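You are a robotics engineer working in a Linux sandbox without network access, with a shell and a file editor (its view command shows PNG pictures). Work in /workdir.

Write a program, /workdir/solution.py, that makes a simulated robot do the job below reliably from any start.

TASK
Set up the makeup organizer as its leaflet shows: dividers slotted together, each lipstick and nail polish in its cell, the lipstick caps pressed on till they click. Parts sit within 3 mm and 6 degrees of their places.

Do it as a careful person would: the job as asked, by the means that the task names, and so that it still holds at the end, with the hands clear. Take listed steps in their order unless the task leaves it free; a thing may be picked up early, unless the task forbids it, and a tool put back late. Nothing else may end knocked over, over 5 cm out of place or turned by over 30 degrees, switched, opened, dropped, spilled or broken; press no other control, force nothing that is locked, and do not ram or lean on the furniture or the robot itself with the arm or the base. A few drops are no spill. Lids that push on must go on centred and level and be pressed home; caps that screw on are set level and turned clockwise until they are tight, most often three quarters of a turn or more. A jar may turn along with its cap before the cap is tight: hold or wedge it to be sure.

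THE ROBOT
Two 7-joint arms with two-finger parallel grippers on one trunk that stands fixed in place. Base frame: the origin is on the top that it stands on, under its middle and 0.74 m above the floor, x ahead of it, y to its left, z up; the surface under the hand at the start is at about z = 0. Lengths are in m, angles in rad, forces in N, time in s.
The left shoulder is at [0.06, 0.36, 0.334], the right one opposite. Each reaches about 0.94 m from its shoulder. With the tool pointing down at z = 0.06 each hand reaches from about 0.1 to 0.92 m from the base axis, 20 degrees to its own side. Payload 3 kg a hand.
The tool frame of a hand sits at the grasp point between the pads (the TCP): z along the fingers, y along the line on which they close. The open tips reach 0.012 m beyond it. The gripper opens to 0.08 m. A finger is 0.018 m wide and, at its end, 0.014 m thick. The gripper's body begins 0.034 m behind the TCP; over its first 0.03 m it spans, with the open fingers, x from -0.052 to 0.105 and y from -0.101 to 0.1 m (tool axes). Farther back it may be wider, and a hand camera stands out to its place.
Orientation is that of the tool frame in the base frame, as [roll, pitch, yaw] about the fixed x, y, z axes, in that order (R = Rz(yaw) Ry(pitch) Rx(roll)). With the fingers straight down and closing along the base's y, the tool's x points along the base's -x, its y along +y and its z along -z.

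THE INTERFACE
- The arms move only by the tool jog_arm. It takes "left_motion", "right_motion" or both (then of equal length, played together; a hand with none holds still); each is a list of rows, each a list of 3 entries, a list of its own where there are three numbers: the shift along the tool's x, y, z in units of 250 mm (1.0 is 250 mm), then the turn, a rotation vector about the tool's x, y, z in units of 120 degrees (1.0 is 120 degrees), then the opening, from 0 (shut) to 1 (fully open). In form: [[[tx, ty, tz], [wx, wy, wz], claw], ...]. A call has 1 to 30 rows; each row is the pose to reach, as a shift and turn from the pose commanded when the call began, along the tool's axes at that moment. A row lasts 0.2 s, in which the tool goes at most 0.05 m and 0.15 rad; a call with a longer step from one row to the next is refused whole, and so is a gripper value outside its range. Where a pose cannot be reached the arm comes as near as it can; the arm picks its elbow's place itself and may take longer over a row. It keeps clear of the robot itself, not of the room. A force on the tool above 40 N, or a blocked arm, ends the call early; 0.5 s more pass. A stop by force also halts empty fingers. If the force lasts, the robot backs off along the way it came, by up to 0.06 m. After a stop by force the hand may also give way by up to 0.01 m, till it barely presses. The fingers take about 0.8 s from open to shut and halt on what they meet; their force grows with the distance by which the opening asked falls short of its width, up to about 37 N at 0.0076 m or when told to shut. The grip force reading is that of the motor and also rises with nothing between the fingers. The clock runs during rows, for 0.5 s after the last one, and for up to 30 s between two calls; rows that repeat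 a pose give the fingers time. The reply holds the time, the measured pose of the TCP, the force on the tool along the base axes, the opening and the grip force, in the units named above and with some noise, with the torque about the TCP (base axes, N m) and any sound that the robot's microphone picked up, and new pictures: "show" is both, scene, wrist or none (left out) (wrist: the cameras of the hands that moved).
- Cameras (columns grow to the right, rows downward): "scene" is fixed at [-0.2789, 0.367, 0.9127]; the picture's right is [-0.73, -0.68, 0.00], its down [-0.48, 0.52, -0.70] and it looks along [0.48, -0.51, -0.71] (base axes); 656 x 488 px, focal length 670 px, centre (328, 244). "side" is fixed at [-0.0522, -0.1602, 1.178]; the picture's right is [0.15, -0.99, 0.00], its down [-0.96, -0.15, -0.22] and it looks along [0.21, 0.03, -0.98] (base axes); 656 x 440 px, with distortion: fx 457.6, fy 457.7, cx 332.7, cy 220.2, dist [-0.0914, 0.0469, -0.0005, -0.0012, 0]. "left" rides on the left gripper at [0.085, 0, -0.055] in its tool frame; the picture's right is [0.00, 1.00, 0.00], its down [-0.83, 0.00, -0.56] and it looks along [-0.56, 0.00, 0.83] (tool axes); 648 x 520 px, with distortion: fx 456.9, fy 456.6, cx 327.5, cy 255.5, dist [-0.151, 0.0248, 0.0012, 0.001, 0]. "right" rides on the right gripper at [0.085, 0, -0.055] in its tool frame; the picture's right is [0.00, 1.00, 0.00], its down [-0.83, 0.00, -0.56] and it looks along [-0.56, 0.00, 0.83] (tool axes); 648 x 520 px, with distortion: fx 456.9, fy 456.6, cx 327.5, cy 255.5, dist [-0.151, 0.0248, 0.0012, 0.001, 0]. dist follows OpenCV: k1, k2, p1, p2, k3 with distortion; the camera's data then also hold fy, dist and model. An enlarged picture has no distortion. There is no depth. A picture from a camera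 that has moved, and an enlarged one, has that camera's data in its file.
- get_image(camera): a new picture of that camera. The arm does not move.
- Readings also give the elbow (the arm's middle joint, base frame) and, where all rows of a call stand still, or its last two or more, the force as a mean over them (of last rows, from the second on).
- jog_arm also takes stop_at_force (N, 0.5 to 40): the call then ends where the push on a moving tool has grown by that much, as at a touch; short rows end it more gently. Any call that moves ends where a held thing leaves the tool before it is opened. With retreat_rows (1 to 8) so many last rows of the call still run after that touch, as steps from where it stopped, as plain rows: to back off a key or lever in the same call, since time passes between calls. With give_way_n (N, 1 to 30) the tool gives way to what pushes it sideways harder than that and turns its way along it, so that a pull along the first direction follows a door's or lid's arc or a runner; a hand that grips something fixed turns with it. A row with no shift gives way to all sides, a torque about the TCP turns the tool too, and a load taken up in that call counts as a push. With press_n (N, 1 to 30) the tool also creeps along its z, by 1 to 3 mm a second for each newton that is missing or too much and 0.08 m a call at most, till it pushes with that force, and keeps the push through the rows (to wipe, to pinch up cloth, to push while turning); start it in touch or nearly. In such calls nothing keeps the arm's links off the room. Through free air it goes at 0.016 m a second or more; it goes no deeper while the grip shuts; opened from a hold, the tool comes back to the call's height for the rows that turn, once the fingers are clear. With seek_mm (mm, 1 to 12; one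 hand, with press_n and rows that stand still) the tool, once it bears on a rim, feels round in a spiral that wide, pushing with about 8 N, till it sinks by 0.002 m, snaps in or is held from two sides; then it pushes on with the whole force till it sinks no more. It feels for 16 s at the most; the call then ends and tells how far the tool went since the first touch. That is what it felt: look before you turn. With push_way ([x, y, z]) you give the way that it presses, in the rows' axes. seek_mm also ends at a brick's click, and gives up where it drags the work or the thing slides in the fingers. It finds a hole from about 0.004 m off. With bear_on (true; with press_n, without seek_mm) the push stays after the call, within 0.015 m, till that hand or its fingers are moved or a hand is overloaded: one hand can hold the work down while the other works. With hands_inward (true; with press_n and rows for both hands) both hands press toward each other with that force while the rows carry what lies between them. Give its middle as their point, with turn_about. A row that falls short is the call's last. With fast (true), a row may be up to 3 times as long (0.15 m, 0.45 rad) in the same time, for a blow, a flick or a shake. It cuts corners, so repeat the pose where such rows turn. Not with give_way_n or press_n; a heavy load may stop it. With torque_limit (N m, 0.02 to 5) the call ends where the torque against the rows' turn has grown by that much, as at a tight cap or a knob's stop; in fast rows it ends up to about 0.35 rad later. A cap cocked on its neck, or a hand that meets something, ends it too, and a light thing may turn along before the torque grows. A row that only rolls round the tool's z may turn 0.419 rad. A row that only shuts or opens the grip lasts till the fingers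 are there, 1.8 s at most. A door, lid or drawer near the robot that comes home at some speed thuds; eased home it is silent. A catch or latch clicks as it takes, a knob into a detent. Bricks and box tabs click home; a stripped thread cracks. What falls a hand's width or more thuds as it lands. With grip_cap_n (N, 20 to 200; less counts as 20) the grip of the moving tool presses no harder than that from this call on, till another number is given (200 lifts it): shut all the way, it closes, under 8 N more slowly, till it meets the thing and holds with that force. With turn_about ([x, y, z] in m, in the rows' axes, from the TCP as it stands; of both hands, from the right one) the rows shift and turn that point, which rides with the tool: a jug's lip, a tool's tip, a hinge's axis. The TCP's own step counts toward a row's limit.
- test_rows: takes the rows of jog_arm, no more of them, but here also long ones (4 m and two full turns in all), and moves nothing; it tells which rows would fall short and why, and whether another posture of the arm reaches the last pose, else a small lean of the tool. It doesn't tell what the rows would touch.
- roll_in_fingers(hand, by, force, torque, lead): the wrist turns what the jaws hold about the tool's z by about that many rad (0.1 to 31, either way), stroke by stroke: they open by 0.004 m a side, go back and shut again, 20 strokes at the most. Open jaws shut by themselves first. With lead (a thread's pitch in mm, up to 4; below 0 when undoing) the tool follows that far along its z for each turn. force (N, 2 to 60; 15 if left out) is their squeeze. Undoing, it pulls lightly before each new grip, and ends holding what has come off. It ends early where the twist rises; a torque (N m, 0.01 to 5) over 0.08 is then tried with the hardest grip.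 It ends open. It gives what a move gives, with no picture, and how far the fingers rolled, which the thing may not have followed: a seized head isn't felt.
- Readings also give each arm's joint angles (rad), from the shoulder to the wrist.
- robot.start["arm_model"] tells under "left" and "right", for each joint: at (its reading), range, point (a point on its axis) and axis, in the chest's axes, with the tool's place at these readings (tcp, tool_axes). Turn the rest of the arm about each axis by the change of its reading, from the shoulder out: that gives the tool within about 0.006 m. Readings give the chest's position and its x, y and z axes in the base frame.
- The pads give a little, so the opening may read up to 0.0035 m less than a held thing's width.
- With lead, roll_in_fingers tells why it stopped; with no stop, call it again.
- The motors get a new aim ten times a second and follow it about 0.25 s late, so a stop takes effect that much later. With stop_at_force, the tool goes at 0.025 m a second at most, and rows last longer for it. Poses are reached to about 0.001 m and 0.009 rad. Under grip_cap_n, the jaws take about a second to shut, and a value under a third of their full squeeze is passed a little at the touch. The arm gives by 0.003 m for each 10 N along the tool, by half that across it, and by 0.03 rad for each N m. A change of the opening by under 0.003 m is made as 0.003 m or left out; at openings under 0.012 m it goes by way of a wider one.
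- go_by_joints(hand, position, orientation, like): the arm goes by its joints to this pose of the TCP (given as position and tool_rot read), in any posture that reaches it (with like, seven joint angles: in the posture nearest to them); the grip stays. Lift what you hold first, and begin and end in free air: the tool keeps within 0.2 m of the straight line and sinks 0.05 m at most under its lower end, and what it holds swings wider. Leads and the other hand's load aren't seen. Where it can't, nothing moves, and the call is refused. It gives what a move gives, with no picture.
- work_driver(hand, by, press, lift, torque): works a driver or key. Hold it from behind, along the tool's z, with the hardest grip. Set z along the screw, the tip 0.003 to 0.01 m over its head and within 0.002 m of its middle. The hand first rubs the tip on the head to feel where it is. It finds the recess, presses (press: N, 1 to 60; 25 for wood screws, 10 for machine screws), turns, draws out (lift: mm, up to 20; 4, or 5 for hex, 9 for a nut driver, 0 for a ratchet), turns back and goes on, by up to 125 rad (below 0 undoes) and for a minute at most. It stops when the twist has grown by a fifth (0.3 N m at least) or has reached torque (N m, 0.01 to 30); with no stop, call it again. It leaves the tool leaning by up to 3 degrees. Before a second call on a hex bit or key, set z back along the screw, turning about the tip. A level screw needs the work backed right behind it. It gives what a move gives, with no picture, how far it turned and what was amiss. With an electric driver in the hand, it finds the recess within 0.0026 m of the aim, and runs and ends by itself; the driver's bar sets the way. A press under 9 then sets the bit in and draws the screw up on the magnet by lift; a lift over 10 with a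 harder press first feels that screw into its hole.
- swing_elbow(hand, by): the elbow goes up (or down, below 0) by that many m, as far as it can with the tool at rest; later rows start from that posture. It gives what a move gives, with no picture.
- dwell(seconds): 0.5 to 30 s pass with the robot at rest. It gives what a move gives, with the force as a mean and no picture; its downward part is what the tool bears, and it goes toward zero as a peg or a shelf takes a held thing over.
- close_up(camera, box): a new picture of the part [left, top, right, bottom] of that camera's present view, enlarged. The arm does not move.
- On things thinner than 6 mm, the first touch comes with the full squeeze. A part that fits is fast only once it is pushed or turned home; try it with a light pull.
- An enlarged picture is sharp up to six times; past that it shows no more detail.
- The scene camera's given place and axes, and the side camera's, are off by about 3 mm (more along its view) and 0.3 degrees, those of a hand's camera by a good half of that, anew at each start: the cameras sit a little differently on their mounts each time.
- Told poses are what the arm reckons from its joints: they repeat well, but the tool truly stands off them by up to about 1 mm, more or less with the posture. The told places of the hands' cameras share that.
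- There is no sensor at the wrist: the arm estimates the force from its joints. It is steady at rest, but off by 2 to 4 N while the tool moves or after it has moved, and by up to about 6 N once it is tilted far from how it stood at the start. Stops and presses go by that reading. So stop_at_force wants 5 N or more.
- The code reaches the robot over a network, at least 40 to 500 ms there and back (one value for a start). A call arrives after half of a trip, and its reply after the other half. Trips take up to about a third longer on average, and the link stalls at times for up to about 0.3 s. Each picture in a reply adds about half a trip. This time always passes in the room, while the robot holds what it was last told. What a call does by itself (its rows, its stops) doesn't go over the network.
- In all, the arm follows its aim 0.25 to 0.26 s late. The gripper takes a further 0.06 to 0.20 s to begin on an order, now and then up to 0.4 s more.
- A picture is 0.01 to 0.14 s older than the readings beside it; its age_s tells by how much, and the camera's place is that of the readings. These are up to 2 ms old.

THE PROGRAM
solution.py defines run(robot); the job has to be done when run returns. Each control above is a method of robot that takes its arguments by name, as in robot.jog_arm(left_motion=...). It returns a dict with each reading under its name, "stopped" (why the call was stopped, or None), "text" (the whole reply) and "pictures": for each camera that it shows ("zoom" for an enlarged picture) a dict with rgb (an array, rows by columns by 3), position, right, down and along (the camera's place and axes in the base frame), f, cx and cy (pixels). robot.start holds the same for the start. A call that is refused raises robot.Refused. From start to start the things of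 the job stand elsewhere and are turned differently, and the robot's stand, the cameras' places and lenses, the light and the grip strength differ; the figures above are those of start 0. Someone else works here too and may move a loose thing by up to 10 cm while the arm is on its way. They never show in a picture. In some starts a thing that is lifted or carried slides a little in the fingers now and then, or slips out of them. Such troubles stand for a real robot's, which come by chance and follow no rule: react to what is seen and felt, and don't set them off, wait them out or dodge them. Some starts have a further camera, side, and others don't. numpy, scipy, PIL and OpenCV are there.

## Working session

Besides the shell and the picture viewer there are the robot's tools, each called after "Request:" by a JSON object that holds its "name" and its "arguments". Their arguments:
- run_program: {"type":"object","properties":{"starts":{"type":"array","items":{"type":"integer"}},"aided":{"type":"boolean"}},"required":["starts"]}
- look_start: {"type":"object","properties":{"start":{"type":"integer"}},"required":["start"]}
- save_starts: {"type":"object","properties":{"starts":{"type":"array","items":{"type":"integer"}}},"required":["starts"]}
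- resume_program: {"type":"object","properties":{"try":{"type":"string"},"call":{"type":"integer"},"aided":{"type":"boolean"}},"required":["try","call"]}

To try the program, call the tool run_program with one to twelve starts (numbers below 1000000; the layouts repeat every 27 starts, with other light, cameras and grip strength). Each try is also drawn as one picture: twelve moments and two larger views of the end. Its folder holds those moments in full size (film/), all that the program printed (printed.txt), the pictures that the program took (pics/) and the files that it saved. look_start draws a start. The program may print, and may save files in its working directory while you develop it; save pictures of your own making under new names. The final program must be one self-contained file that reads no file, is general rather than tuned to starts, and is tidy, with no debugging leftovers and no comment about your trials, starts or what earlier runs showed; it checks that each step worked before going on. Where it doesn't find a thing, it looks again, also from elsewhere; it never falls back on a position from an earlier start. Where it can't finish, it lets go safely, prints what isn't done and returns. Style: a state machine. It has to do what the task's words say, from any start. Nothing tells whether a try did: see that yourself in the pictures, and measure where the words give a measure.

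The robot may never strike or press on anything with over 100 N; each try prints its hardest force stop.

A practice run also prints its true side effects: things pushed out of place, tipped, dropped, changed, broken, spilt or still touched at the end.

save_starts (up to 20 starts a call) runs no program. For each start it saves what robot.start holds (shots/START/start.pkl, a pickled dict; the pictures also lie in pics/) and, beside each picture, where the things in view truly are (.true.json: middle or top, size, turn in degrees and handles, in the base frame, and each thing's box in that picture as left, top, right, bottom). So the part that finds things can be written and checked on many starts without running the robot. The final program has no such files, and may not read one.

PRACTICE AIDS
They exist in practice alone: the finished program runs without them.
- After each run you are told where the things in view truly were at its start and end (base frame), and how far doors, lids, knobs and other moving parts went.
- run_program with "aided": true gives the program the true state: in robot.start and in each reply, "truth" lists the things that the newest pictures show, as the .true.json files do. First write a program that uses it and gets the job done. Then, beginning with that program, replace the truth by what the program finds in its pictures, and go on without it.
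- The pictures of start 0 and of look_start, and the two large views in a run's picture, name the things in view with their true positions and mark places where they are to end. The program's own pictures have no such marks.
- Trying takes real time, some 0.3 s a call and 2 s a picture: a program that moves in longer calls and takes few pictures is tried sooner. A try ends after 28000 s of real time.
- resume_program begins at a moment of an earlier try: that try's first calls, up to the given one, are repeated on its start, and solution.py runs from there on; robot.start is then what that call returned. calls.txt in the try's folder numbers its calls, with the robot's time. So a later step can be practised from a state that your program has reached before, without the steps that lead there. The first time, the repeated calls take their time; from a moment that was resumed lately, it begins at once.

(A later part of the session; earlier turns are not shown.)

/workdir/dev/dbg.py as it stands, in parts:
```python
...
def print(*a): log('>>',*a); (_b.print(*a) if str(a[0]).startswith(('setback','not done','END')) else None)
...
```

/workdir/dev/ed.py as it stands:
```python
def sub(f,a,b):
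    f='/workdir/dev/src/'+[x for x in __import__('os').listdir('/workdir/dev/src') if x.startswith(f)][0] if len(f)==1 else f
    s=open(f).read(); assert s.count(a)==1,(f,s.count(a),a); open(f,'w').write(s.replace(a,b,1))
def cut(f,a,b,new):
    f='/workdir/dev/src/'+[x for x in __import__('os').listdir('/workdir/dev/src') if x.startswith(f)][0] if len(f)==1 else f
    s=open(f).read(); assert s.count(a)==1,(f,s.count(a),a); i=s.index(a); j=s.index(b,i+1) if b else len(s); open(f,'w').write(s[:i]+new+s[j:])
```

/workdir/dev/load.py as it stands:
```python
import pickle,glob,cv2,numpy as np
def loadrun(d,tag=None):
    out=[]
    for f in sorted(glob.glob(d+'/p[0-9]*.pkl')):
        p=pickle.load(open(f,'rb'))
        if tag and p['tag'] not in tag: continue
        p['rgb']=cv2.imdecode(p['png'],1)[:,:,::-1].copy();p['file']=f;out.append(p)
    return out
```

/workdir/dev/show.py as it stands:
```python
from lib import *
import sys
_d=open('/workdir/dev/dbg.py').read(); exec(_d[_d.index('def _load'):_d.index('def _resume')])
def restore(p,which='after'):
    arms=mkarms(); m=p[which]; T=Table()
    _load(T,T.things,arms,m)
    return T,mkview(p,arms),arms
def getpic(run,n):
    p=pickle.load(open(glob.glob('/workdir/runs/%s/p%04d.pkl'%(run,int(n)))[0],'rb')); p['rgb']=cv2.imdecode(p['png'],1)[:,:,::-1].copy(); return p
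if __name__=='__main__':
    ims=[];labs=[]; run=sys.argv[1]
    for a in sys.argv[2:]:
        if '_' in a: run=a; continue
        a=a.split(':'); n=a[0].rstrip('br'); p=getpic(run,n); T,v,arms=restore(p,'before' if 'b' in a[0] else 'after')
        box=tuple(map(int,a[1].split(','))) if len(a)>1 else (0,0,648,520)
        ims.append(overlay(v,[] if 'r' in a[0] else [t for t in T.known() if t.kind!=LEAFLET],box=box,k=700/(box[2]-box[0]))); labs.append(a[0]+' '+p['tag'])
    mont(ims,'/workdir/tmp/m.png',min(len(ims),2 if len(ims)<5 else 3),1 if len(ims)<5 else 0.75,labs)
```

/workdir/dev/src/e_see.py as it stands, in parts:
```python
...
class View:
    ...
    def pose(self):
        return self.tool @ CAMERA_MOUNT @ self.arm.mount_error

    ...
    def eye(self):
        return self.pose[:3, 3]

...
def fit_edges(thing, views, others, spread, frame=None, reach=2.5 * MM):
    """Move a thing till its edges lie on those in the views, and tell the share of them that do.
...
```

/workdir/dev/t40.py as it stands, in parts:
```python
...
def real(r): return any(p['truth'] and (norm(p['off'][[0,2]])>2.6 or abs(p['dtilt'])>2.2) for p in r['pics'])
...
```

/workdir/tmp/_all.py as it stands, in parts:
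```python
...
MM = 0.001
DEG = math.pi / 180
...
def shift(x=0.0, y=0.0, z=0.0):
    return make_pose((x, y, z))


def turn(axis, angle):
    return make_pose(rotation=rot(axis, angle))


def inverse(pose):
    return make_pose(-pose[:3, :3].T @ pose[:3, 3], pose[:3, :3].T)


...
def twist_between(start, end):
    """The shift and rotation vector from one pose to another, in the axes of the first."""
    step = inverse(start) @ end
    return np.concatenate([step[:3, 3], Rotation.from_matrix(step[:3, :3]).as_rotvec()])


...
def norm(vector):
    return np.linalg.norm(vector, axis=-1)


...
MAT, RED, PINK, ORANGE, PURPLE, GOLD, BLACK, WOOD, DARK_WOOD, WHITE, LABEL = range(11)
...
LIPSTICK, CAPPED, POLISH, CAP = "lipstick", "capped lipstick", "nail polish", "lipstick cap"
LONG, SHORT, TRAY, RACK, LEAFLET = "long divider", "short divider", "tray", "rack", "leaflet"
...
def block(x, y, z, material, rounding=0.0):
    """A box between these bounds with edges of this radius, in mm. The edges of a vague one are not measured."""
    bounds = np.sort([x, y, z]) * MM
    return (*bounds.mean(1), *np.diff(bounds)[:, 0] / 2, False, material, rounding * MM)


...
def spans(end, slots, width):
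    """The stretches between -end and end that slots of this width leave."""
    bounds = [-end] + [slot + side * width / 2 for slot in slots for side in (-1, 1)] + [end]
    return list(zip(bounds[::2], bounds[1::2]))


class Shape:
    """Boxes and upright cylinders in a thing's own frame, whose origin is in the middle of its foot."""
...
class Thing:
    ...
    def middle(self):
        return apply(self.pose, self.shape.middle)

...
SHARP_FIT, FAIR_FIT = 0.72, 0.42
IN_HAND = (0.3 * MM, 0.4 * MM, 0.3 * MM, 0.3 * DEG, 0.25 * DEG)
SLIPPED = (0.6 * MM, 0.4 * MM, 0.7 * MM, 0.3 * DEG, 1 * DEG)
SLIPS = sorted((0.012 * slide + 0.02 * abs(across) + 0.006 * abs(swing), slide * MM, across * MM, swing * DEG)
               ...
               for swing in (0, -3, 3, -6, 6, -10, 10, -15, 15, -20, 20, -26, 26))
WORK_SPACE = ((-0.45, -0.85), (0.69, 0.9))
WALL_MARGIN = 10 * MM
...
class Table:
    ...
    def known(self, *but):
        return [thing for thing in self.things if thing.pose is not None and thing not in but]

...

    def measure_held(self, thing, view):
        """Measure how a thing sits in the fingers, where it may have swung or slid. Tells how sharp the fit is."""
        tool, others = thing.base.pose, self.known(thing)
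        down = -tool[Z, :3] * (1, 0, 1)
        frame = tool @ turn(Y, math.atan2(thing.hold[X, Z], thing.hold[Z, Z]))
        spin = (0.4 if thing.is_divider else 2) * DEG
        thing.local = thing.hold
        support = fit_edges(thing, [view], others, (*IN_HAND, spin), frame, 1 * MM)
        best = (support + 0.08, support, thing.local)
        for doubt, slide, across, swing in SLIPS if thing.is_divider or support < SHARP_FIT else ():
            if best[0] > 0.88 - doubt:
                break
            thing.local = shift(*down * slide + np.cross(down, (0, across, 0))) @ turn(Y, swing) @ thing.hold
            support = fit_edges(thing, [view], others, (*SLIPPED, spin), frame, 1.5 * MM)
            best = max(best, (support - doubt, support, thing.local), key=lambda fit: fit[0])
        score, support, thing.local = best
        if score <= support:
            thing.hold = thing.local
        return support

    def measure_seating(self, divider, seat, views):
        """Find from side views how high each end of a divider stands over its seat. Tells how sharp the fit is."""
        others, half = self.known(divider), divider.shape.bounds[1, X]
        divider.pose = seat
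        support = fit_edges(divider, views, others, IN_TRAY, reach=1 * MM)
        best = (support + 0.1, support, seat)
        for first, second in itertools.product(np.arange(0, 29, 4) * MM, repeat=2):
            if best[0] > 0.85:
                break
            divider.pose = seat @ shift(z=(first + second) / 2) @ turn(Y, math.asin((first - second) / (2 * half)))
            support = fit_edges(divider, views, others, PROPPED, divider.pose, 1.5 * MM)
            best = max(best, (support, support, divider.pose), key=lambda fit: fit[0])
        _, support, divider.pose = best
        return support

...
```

```bash
cd /workdir/dev; export OMP_NUM_THREADS=1; cat > t41.py <<'E'
# how well can the distance of a held cap be measured?
from t40 import *
import lib
def one(r):
    out=[]; ps=r['pics']
    for q in [ps[0]]+ps[1:3]:
        p=getpic(r['run'],q['n']); T,v,arms=restore(p,'before'); a=v.arm; th=a.load
        if th.middle[Z]<0.045: continue
        h0=r['hold']; th.local=h0
        frame=a.pose@turn(Y,-57*DEG)
        fit_edges.__globals__['SWELLING']=SW*MM
        s=fit_edges(th,[v],T.known(th),(0.5*MM,0.5*MM,3*MM,0.3*DEG,0.3*DEG,0.3*DEG),frame,1*MM)
        t=twist_between(np.eye(4),inverse(frame)@th.pose@inverse(a.pose@h0)@frame)*S
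        out.append((r['run'],q['n'],a.name,round(math.atan2(h0[0,2],-h0[2,2])/DEG),q['tag'],s,t[2],np.sqrt(th.covariance[2,2])*1e3,q is ps[0]))
    return out
SW=float(sys.argv[1])
if __name__=='__main__':
    sel=[r for r in R if r['pics'] and not real(r) and r['kind']==CAP and r['hold'][0,2]<-0.4 and r['hold'][2,2]<-0.4]
    with mp.Pool(2) as P: O=sum(P.map(one,sel,1),[])
    pickle.dump(O,open('/workdir/tmp/o41.pkl','wb'))
    for h in sorted(set(x[3] for x in O)):
        for first in(True,False):
            d=np.array([x[6] for x in O if x[3]==h and x[8]==first])
            if len(d)>3: print(h,first,len(d),'mean %.2f sd %.2f'%(d.mean(),d.std()),np.percentile(d,(0,10,50,90,100)).round(2),'cov %.2f'%np.median([x[7] for x in O if x[3]==h and x[8]==first]))
    by=collections.defaultdict(list)
    for x in O: by[x[0],x[2]].append(x[6])
    print('within camera sd %.2f'%np.sqrt(np.mean([np.var(v,ddof=1) for v in by.values() if len(v)>5])),'between',np.round([np.median(v) for v in by.values() if len(v)>5],1))
E
./py t41.py 0.005;  ./py t41.py 0.12
```

```text
-52 True 72 mean 0.79 sd 0.63 [-1.89  0.02  0.95  1.44  1.86] cov 0.23
-52 False 140 mean 0.74 sd 0.51 [-0.98  0.14  0.74  1.32  1.8 ] cov 0.23
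-44 True 40 mean 0.09 sd 0.35 [-0.51 -0.32  0.04  0.65  0.84] cov 0.24
-44 False 80 mean 0.54 sd 0.75 [-0.41 -0.17  0.29  1.8   3.13] cov 0.24
-38 True 5 mean 0.08 sd 0.27 [-0.2  -0.2   0.02  0.41  0.46] cov 0.24
-38 False 9 mean 0.26 sd 0.24 [-0.12  0.03  0.22  0.55  0.69] cov 0.24
within camera sd 0.46 between [ 0.  -0.2  0.3  0.3 -0.1  0.4  1.1  1.   1.5  1.1  1.2  0.7  1.1  0.4  0.5 -0.3 -0.   0.2  0.9  0.7  0.5  0.8  1.6  0.3  0.5  1.2  0.6  0.3  0.2  0.3 -0.   0.7  0.4  1. ]
-52 True 72 mean 0.51 sd 0.66 [-1.68 -0.27  0.67  1.28  1.62] cov 0.39
-52 False 140 mean 0.50 sd 0.60 [-1.32 -0.23  0.54  1.21  1.61] cov 0.39
-44 True 40 mean -0.09 sd 0.36 [-0.95 -0.51 -0.08  0.41  0.62] cov 0.54
-44 False 80 mean 0.42 sd 0.83 [-0.74 -0.4   0.13  1.89  3.04] cov 0.55
-38 True 5 mean -0.06 sd 0.28 [-0.36 -0.35 -0.14  0.28  0.33] cov 0.54
-38 False 9 mean 0.13 sd 0.25 [-0.35 -0.08  0.08  0.44  0.44] cov 0.54
within camera sd 0.56 between [-0.1 -0.3 -0.2  0.1 -0.3  0.2  1.   0.9  1.5  0.8  1.1  0.5  0.8  0.2  0.3 -0.5 -0.3  0.   0.9  0.1  0.4  0.4  1.4  0.2  0.3  0.9  0.2  0.1 -0.2 -0.1 -0.1  0.6  0.2  0.5]
```

```bash
cd /workdir/dev; export OMP_NUM_THREADS=1; cat > /tmp/e.py <<'E'
from ed import *
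cut('f',"SLIPPED = (0.6","WORK_SPACE",'''SLID = (2.5 * MM, 0.4 * MM, 2.5 * MM, 0.3 * DEG, 0.3 * DEG)
SWUNG = (1 * MM, 0.4 * MM, 1 * MM, 0.3 * DEG, 1 * DEG)
LEAST_SLIDE = 2 * MM
# How a held thing may have moved: how unlikely that is, the slide down and across, and the swing.
SLIPS = sorted((0.012 * (slide + abs(across)) + 0.006 * abs(swing), slide * MM, across * MM, swing * DEG)
               for slide in (0, 2.5, 5, 7.5, 10, 13, 16) for across in (0, -2.5, 2.5, -5, 5)
               for swing in (0, -3, 3, -6, 6, -10, 10, -15, 15, -20, 20) if abs(across) < 5 or not swing)
''')
cut('f',"    def measure_held","    def measure_seating",'''    def measure_held(self, thing, view):
        """Measure how a thing sits in the fingers, where it may have slid or swung. Tells how sharp the fit is."""
        tool, others, hold = thing.base.pose, self.known(thing), thing.hold
        frame = tool @ turn(Y, math.atan2(hold[X, Z], hold[Z, Z]))
        down = -tool[Z, :3] * (1, 0, 1)
        hangs = thing.stands and thing.kind in (LIPSTICK, POLISH)

        def fit(start, spread, reach):
            thing.local = start
            spin = (0.4 if thing.is_divider else 2) * DEG
            return fit_edges(thing, [view], others, (*spread, spin), frame, reach), thing.local

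        support, steady = fit(hold, IN_HAND, 1 * MM)
        best = (support + 0.08, support, steady)
        support, local = fit(steady, SLID, 1 * MM)
        if norm((local - hold)[::2, 3]) > LEAST_SLIDE and support > best[1] - 0.03 and not thing.is_divider:
            best = (support + 0.08, support, local)
        for doubt, slide, across, swing in SLIPS if thing.is_divider or best[1] < SHARP_FIT else ():
            if best[0] < 0.88 - doubt and not (hangs and swing):
                move = shift(*down * slide + np.cross(down, (0, across, 0))) @ turn(Y, swing)
                support, local = fit(move @ hold, SWUNG if swing or thing.is_divider else SLID, 1.5 * MM)
                best = max(best, (support - doubt, support, local), key=lambda option: option[0])
        _, support, thing.local = best
        if thing.local is not steady:
            thing.hold = thing.local
        return support

''')
E
./py /tmp/e.py; time N=30 timeout 570 ./py t40.py 4 cap polish lipstick
```

```text
lipstick 62 false 1 s [0.73 0.75 0.79] lat [0.27 0.47 0.77] | synth lat [0.3  0.99 2.24] ax [0.43 1.63 3.67] deg [0.18 0.3  0.49] t 0.0
nail polish 29 false 1 s [0.51 0.6  0.71] lat [0.21 0.64 1.37] | synth lat [0.46 1.13 2.56] ax [0.6  2.93 4.88] deg [0.23 0.5  0.55] t 0.2
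lipstick cap 82 false 0 s [0.69 0.74 0.84] lat [0.2  0.39 0.6 ] | synth lat [0.36 0.72 3.83] ax [0.2  0.59 1.4 ] deg [0.14 0.41 5.42] t 0.0
10 bad
18_start10 1039  polish 0 s 0.76  [1.1 0.1 0.6] | s 0.76 [ 1.2 -0.1  0.5]
18_start4 331 ipstick 0 s 0.74  [0.1 0.2 0.1] | s 0.67 [1.8 2.3 0.2]
18_start9 319 ipstick 0 s 0.74  [ 0.3 -0.   0.2] | s 0.68 [1.6 1.7 0.3]
18_start9 326 ipstick 0 s 0.77  [0.4 0.  0.3] | s 0.71 [1.9 1.8 0.5]
19_start13 803 ick cap -52 s 0.79  [ 0.3 -0.   0.1] | s 0.86 [3.8 0.9 5.4]
19_start14 777  polish 38 s 0.60  [ 0.3 -0.1  0.2] | s 0.64 [2.6 4.7 0.1]
19_start16 783  polish -12 s 0.66 FALSE [1.4 1.7 0.4] | s 0.62 [1.4 1.9 0.5]
19_start3 371 ipstick 0 s 0.81  [0.2 0.1 0.1] | s 0.74 [2.2 2.4 0.1]
19_start5 313 ipstick 0 s 0.81  [0.2 0.3 0.2] | s 0.69 [2.  2.8 0.2]
22_start20 318 ipstick 0 s 0.76  [0.4 0.3 0.2] | s 0.64 [2.1 3.7 0.3]
real	0m34.324s
user	1m6.634s
sys	0m0.840s
```

```bash
cd /workdir/dev; export OMP_NUM_THREADS=1; cat > /tmp/e.py <<'E'
from ed import *
sub('f',"""            best = (support + 0.08, support, local)
""","""            best = (support, support, local)
""")
E
./py /tmp/e.py; time N=30 timeout 570 ./py t40.py 3 cap polish lipstick;  N=30 timeout 400 ./py t40.py 4 divider
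```

```text
lipstick 83 false 2 s [0.71 0.76 0.8 ] lat [0.27 0.56 0.77] | synth lat [0.26 0.64 2.09] ax [0.34 0.89 3.08] deg [0.18 0.29 0.38] t 0.0
nail polish 46 false 4 s [0.57 0.65 0.72] lat [0.35 0.72 1.23] | synth lat [0.48 1.13 1.76] ax [0.71 1.68 3.6 ] deg [0.21 0.48 0.72] t 0.2
lipstick cap 102 false 4 s [0.06 0.77 0.84] lat [0.2  0.36 1.74] | synth lat [0.43 1.22 4.82] ax [0.17 0.64 1.94] deg [0.17 0.44 5.42] t 0.1
15 bad
18_start1 596 ick cap -52 s 0.86 FALSE [ 1.7 -0.2  0.1] | s 0.86 [ 3.8 -0.7  0.1]
18_start10 1039  polish 0 s 0.76  [1.1 0.1 0.6] | s 0.76 [ 1.2 -0.1  0.5]
18_start4 413 ick cap -44 s 0.91  [ 0.1 -0.1  0. ] | s 0.92 [ 2.2 -0.3  0. ]
18_start5 524 ick cap -51 s 0.78  [0.2 0.  0.2] | s 0.85 [ 2.1 -0.3  0.1]
18_start5 532 ick cap -51 s 0.77  [0.2 0.1 0.2] | s 0.84 [ 2.1 -0.3  0.2]
18_start9 319 ipstick 0 s 0.74  [ 0.3 -0.   0.2] | s 0.68 [1.6 1.7 0.3]
18_start9 326 ipstick 0 s 0.77  [0.4 0.  0.3] | s 0.72 [2.1 2.4 0.2]
19_start0 748 ick cap -52 s 0.06  [0.1 0.2 0. ] | s 0.02 [4.8 0.  0. ]
19_start12 477 ipstick 0 s 0.80  [ 0.2 -0.1  0.1] | s 0.75 [1.9 2.2 0.1]
19_start13 803 ick cap -52 s 0.79  [ 0.3 -0.   0.1] | s 0.86 [3.8 0.9 5.4]
19_start13 1060  polish -12 s 0.69 FALSE [1.1 1.8 0.3] | s 0.67 [1.8 2.3 0.7]
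19_start18 786 ick cap -44 s 0.81  [ 0.2 -0.4  0.1] | s 0.88 [ 2.3 -0.3  3.2]
22_start15 590 ick cap -52 s 0.84  [ 0.4 -0.3  0.1] | s 0.89 [ 1.9 -0.1  0.2]
22_start2 678  polish -25 s 0.75 FALSE [1.2 1.3 0.2] | s 0.76 [1.4 1.4 0.2]
22_start23 494 ick cap -52 s 0.82  [ 0.2 -0.4  0.2] | s 0.87 [ 1.1 -0.6  3.5]
long divider 8 false 1 s [0.61 0.61 0.63] lat [0.28 0.33 0.34] | synth lat [1.27 3.79 3.83] ax [5.18 7.27 7.36] deg [3.41 8.51 8.54] t 4.3
short divider 48 false 0 s [0.68 0.79 0.87] lat [0.19 0.4  0.49] | synth lat [0.38 1.1  4.61] ax [0.43 2.73 5.87] deg [0.28 0.91 4.06] t 0.1
10 bad
18_start1 94 divider 0 s 0.63  [0.3 0.2 0. ] | s 0.67 [1.  0.6 2.6]
18_start4 934 divider 25 s 0.83  [ 0.2 -0.   0. ] | s 0.91 [4.6 5.9 3.1]
18_start4 941 divider 25 s 0.86  [0.1 0.  0. ] | s 0.87 [4.6 5.6 1. ]
18_start8 102 divider 0 s 0.62  [0.3 0.3 0. ] | s 0.57 [1.3 5.1 3.3]
18_start9 100 divider 12 s 0.61  [0.3 0.3 0. ] | s 0.73 [3.8 7.2 8.5]
18_start9 108 divider 12 s 0.64  [0.3 0.2 0. ] | s 0.79 [3.8 7.4 8.5]
19_start0 88 divider 0 s 0.66 FALSE [0.3 0.6 0.2] | s 0.56 [1.2 5.3 3.5]
19_start12 101 divider 0 s 0.63  [0.2 0.1 0.1] | s 0.57 [1.9 5.3 5.4]
19_start3 138 divider 12 s 0.89  [0.2 0.1 0. ] | s 0.85 [3.7 4.6 4.1]
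22_start23 135 divider 0 s 0.88  [0.  0.  0.2] | s 0.82 [2.2 3.  3.4]
real	0m43.641s
user	1m24.160s
sys	0m0.926s
```

```bash
cd /workdir/dev; export OMP_NUM_THREADS=1; ./py show.py 022_start19 87r:224,0,424,160 87:224,0,424,160 90r:224,0,424,160 90:224,0,424,160 87 94; ./lg 022_start19 84 104 'held|jog|inserted|seating'
```

```text
#84 142.2 jog l p[458.0 189.8 66.5] F[0.0, 0.4, -1.2] gap 3.1/38
#85 143.6 jog l p[457.8 189.5 121.6] F[0.1, 0.2, -1.2] gap 3.1/38
87 held long divider s=0.64 [-0.1 -0.1 -0.2](0.01 -0.02 -0.05) vs [-0.5 -0.6 0.9] tilt 0/0
90 held long divider s=0.63 [0.2 -0.1 0.3](-0.01 0.01 -0.00) vs [-0.3 -0.4 5.5] tilt 0/4
#91 158.2 jog l p[327.5 -53.4 123.6] F[1.4, 0.6, -0.3] gap 3.1/37
#92 162.2 jog l p[326.9 -53.3 72.5] F[0.8, -0.4, 0.7] gap 3.1/38
94 held long divider s=0.62 [0.2 -0.2 0.3](-0.01 0.03 0.06) vs [0.1 -0.1 4.3] tilt 0/4
#95 170.8 jog l p[326.5 -53.5 70.4] F[0.2, 0.0, -0.2] gap 3.1/38
#96 173.8 jog l p[327.1 -52.7 58.1] F[0.2, -0.5, 1.6] gap 3.1/38
#97 175.0 jog l p[328.4 -54.3 57.7] F[-2.6, 2.8, 1.3] gap 3.1/38
#98 176.1 jog l p[328.1 -53.6 56.7] F[0.1, 0.9, -0.7] gap 3.1/38
#99 181.2 jog l p[328.4 -53.9 38.4] F[1.2, -0.8, 0.7] gap 3.1/38 stopped in row 21 (left hand): the force on the tool changed by as much as was asked; the commanded pose 
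99 >> inserted long divider left 0.3
#100 182.6 jog l p[328.3 -53.9 38.4] F[0.5, -0.5, 0.6] gap 11.1/0
#101 185.2 jog l p[327.8 -53.8 68.3] F[0.6, -0.1, -1.6] gap 11.1/0
#102 186.7 jog l p[328.2 -53.7 123.4] F[0.0, 0.1, -1.6] gap 11.1/0
```

View /workdir/tmp/m.png

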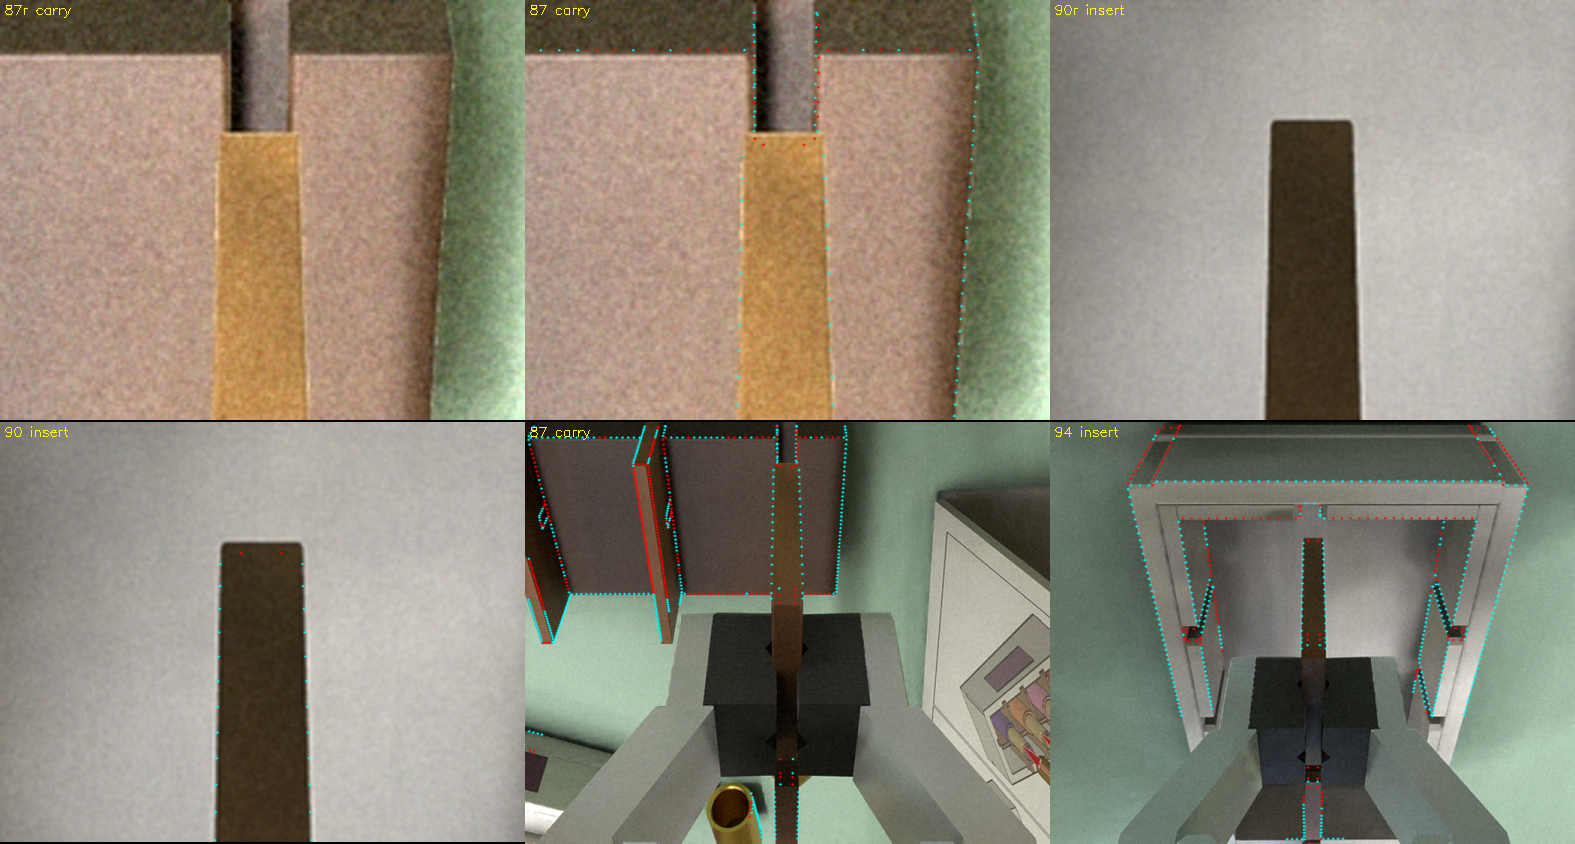

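```bash
cd /workdir/dev; export OMP_NUM_THREADS=1; grep -h "seating" ../runs/022_*/log.txt | grep -v CHECK | awk '{print $2,$4}' | sed 's/s=//' | sort | awk '{a[$1]=a[$1]" "$2} END{for(k in a) print k,a[k]}'; grep -h "seating" ../runs/022_*/log.txt | grep -vc "\[-\?0.0 -\?0.0 -\?0.0\]"; ./lg 022_start22 100 185 'SEAT|seating|held|inserted|fit short|fit tray'  | cut -c1-120; ./py show.py 022_start22 114r 114
```

```text
short  0.75 0.75 0.76 0.77 0.77 0.77 0.77 0.79 0.79 0.80 0.80 0.80 0.81 0.82 0.82 0.82 0.83 0.83 0.83 0.83 0.83 0.84 0.84 0.84 0.85 0.85 0.85 0.85 0.86 0.86 0.86 0.87 0.88 0.88 0.88 0.89
long  0.73 0.78 0.79 0.79 0.79 0.81 0.81 0.81 0.82 0.82 0.83 0.84
1
101 fit tray s=0.64 d[-0.1 0.1 -0.0](-0.0) vs [-0.6 -0.2 -0.9] tilt 0/0
102 held long divider s=0.61 [-0.1 -0.1 -0.3](-0.03 -0.01 -0.01) vs [-0.7 -0.4 -0.7] tilt 0/0
102 fit tray s=0.63 d[-0.0 -0.0 -0.1](0.0) vs [-0.7 -0.2 -1.0] tilt 0/0
107 >> inserted long divider left 0.2
111 fit tray s=0.66 d[-1.1 0.2 -0.0](-0.1) vs [-0.7 0.0 -1.0] tilt 0/0
CHECK_SEATING #112 [202s]
114 fit tray s=0.74 d[0.0 -0.1 0.3](0.0) vs [-0.7 -0.1 -0.7] tilt 0/0
115 seating long divider s=0.78 [-0.0 0.0 -0.0](-0.00 0.00 -0.00) vs [-1.0 0.0 0.1] tilt 0/0
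119 fit short divider s=0.73 d[-0.2 -0.0 -0.0](-0.0) vs [-0.5 0.9 0.1] tilt 0/0
120 fit short divider s=0.88 d[0.0 -0.0 0.1](-0.0) vs [-0.4 0.9 0.2] tilt 0/0
123 fit short divider s=0.79 d[0.1 -0.1 -0.1](-0.1) vs [-0.4 0.7 0.0] tilt 0/0
124 fit short divider s=0.91 d[0.1 0.0 0.1](-0.0) vs [-0.2 0.7 0.1] tilt 0/0
131 held short divider s=0.89 [0.1 -0.1 0.0](-0.05 -0.01 -0.00) vs [-0.2 -0.2 0.1] tilt 0/0
134 fit tray s=0.70 d[0.6 -0.2 0.1](0.1) vs [-0.2 -0.4 -0.6] tilt 0/0
135 held short divider s=0.75 [0.2 -0.1 0.0](-0.06 -0.08 -0.02) vs [-0.0 0.1 -0.1] tilt 0/0
135 fit tray s=0.70 d[0.0 0.0 0.0](0.0) vs [-0.2 -0.4 -0.6] tilt 0/0
138 fit tray s=0.68 d[-0.1 0.0 0.0](-0.1) vs [-0.3 -0.3 -0.6] tilt 0/0
139 held short divider s=0.85 [0.1 -0.2 0.1](-0.09 -0.08 0.04) vs [0.2 0.2 0.1] tilt 0/0
139 fit tray s=0.66 d[-0.0 0.0 0.0](-0.0) vs [-0.3 -0.3 -0.5] tilt 0/0
142 >> inserted short divider left -0.2
146 fit tray s=0.71 d[-0.3 -0.0 -0.4](-0.0) vs [-0.6 -0.4 -0.9] tilt 0/0
146 fit short divider s=0.88 d[0.0 -0.0 0.0](0.0) vs [-0.6 -0.3 -0.1] tilt 0/0
147 fit short divider s=0.91 d[0.0 -0.0 -0.0](-0.0) vs [-0.6 -0.3 -0.1] tilt 0/0
CHECK_SEATING #147 [259s]
149 fit tray s=0.73 d[-0.0 0.5 0.1](-0.0) vs [-0.6 0.1 -0.8] tilt 0/0
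150 seating short divider s=0.81 [0.0 0.0 -0.0](0.00 0.00 0.00) vs [-0.6 0.2 0.0] tilt 0/0
154 fit short divider s=0.83 d[-0.2 0.0 -0.0](-0.2) vs [0.2 0.4 0.5] tilt 0/0
155 fit short divider s=0.92 d[-0.3 0.2 0.0](0.1) vs [-0.0 0.6 0.5] tilt 0/0
158 fit short divider s=0.84 d[0.3 -0.2 -0.1](-0.1) vs [-0.2 0.7 0.3] tilt 0/0
159 fit short divider s=0.90 d[0.0 0.0 0.1](0.0) vs [-0.1 0.7 0.4] tilt 0/0
166 held short divider s=0.90 [-0.0 -0.1 0.0](-0.04 0.06 -0.01) vs [-0.3 -0.1 -0.1] tilt 0/0
169 fit tray s=0.71 d[0.3 -0.3 -0.0](-0.0) vs [-0.3 -0.1 -0.8] tilt 0/0
170 held short divider s=0.75 [0.0 -0.1 0.0](-0.03 0.00 -0.03) vs [0.2 -0.8 0.0] tilt 0/0
170 fit tray s=0.71 d[-0.0 -0.0 0.0](0.0) vs [-0.3 -0.1 -0.8] tilt 0/0
173 fit tray s=0.68 d[0.0 0.0 0.1](-0.0) vs [-0.3 -0.1 -0.7] tilt 0/0
174 held short divider s=0.88 [0.0 -0.1 0.0](-0.04 -0.03 0.01) vs [-0.4 -0.2 -0.1] tilt 0/0
174 fit tray s=0.68 d[-0.0 0.0 0.0](-0.0) vs [-0.3 -0.1 -0.7] tilt 0/0
176 >> inserted short divider left 22.0
180 held short divider s=0.88 [-0.0 -0.1 -0.0](-0.02 -0.00 -0.01) vs [0.2 1.0 0.0] tilt 0/0
182 fit tray s=0.71 d[0.0 0.0 -0.2](0.0) vs [-0.3 -0.0 -0.9] tilt 0/0
183 held short divider s=0.79 [0.0 -0.1 0.0](-0.05 0.01 -0.01) vs [-0.4 -0.2 0.2] tilt 0/0
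183 fit tray s=0.71 d[-0.0 0.0 -0.0](-0.0) vs [-0.3 -0.0 -0.9] tilt 0/0
```

```bash
cd /workdir/dev; export OMP_NUM_THREADS=1; ./py show.py 022_start22 115 115r:0,130,324,390 150 174
```

```text
(no output)
```

View /workdir/tmp/m.png

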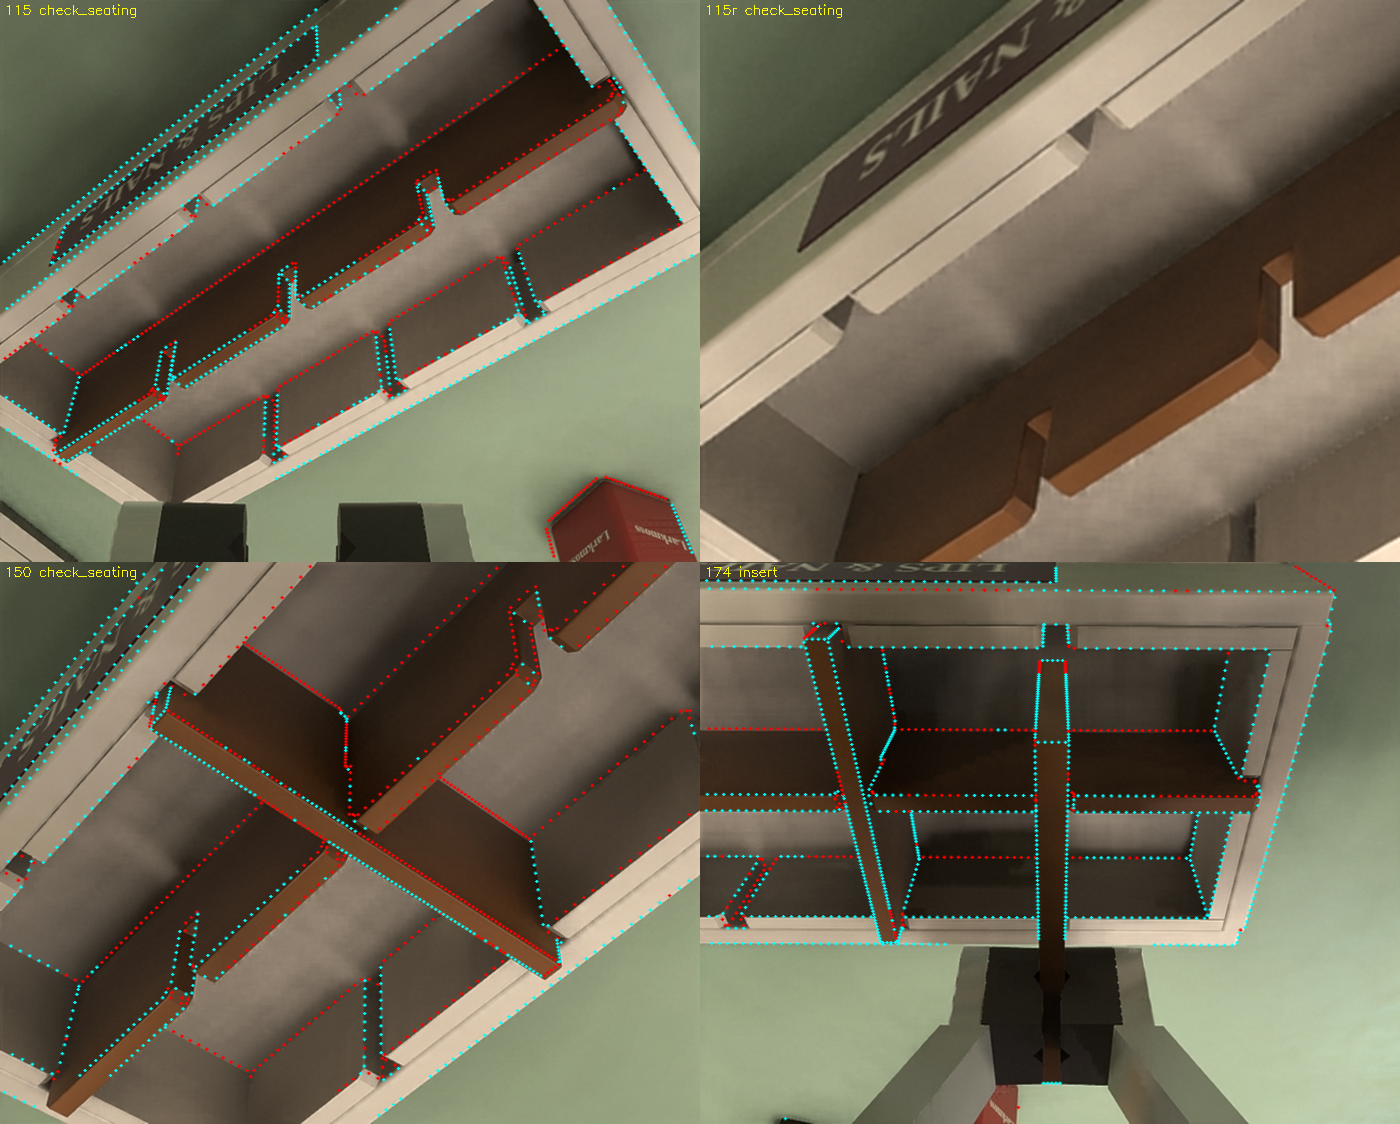

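```bash
cd /workdir/dev; export OMP_NUM_THREADS=1; cat > /tmp/a.py <<'E'
from t40 import *
sel=[r for r in R if r['pics'] and not real(r) and r['kind']==LONG][::2]
data=[]
for r in sel:
    for q in r['pics'][:3:2]:
        p=getpic(r['run'],q['n']); data.append((r,restore(p,'before')))
def long(L,cb,ct):
    return Shape([block((-L, L), (-2, 2), (1.2, 13.5), WOOD), block((-L+cb, L-cb), (-2, 2), (0, 1.2), WOOD)]
                     + [block(x, (-2, 2), (13.5, 26.8), WOOD) for x in spans(L, (-40, 0, 40), 5.2)]
                     + [block(x, (-2, 2), (26.8, 28), WOOD) for x in spans(L-ct, (-40, 0, 40), 7.6)])
for L,cb,ct in [(81.3,1.2,1.2),(81.3,0,0),(81.3,0,1.2),(81.3,1.2,0),(81.7,1.2,1.2),(81.7,0,0),(82,1.2,1.2),(82,1.2,0),(81.7,1.2,0),(81.0,0,0)]:
    ss=[]
    for r,(T,v,arms) in data:
        a=v.arm; th=a.load; th.shape=long(L,cb,ct); th.local=r['hold']
        s=fit_edges(th,[v],T.known(th),(*IN_HAND,0.4*DEG),a.pose,1*MM); t=twist_between(np.eye(4),th.local@inverse(r['hold']))*S
        ss.append((s,t[0],t[2],t[4]))
    print(L,cb,ct,np.mean(ss,0),np.std(ss,0))
E
./py /tmp/a.py
```

```text
81.3 1.2 1.2 [ 0.627 -0.028 -0.147 -0.   ] [0.03  0.142 0.135 0.053]
81.3 0 0 [ 0.644 -0.063 -0.131 -0.034] [0.043 0.159 0.131 0.05 ]
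81.3 0 1.2 [ 0.641 -0.088 -0.15  -0.02 ] [0.035 0.139 0.133 0.054]
81.3 1.2 0 [ 0.631  0.042 -0.082 -0.037] [0.031 0.175 0.147 0.053]
81.7 1.2 1.2 [ 0.643 -0.186 -0.162  0.019] [0.031 0.118 0.127 0.043]
81.7 0 0 [ 0.635 -0.103 -0.135 -0.081] [0.034 0.107 0.133 0.061]
82 1.2 1.2 [ 0.633 -0.257 -0.136  0.016] [0.041 0.166 0.124 0.055]
82 1.2 0 [ 0.661 -0.174 -0.146 -0.054] [0.036 0.107 0.128 0.047]
81.7 1.2 0 [ 0.652 -0.049 -0.131 -0.071] [0.029 0.099 0.134 0.055]
81.0 0 0 [ 0.628  0.014 -0.129 -0.017] [0.039 0.175 0.139 0.048]
```

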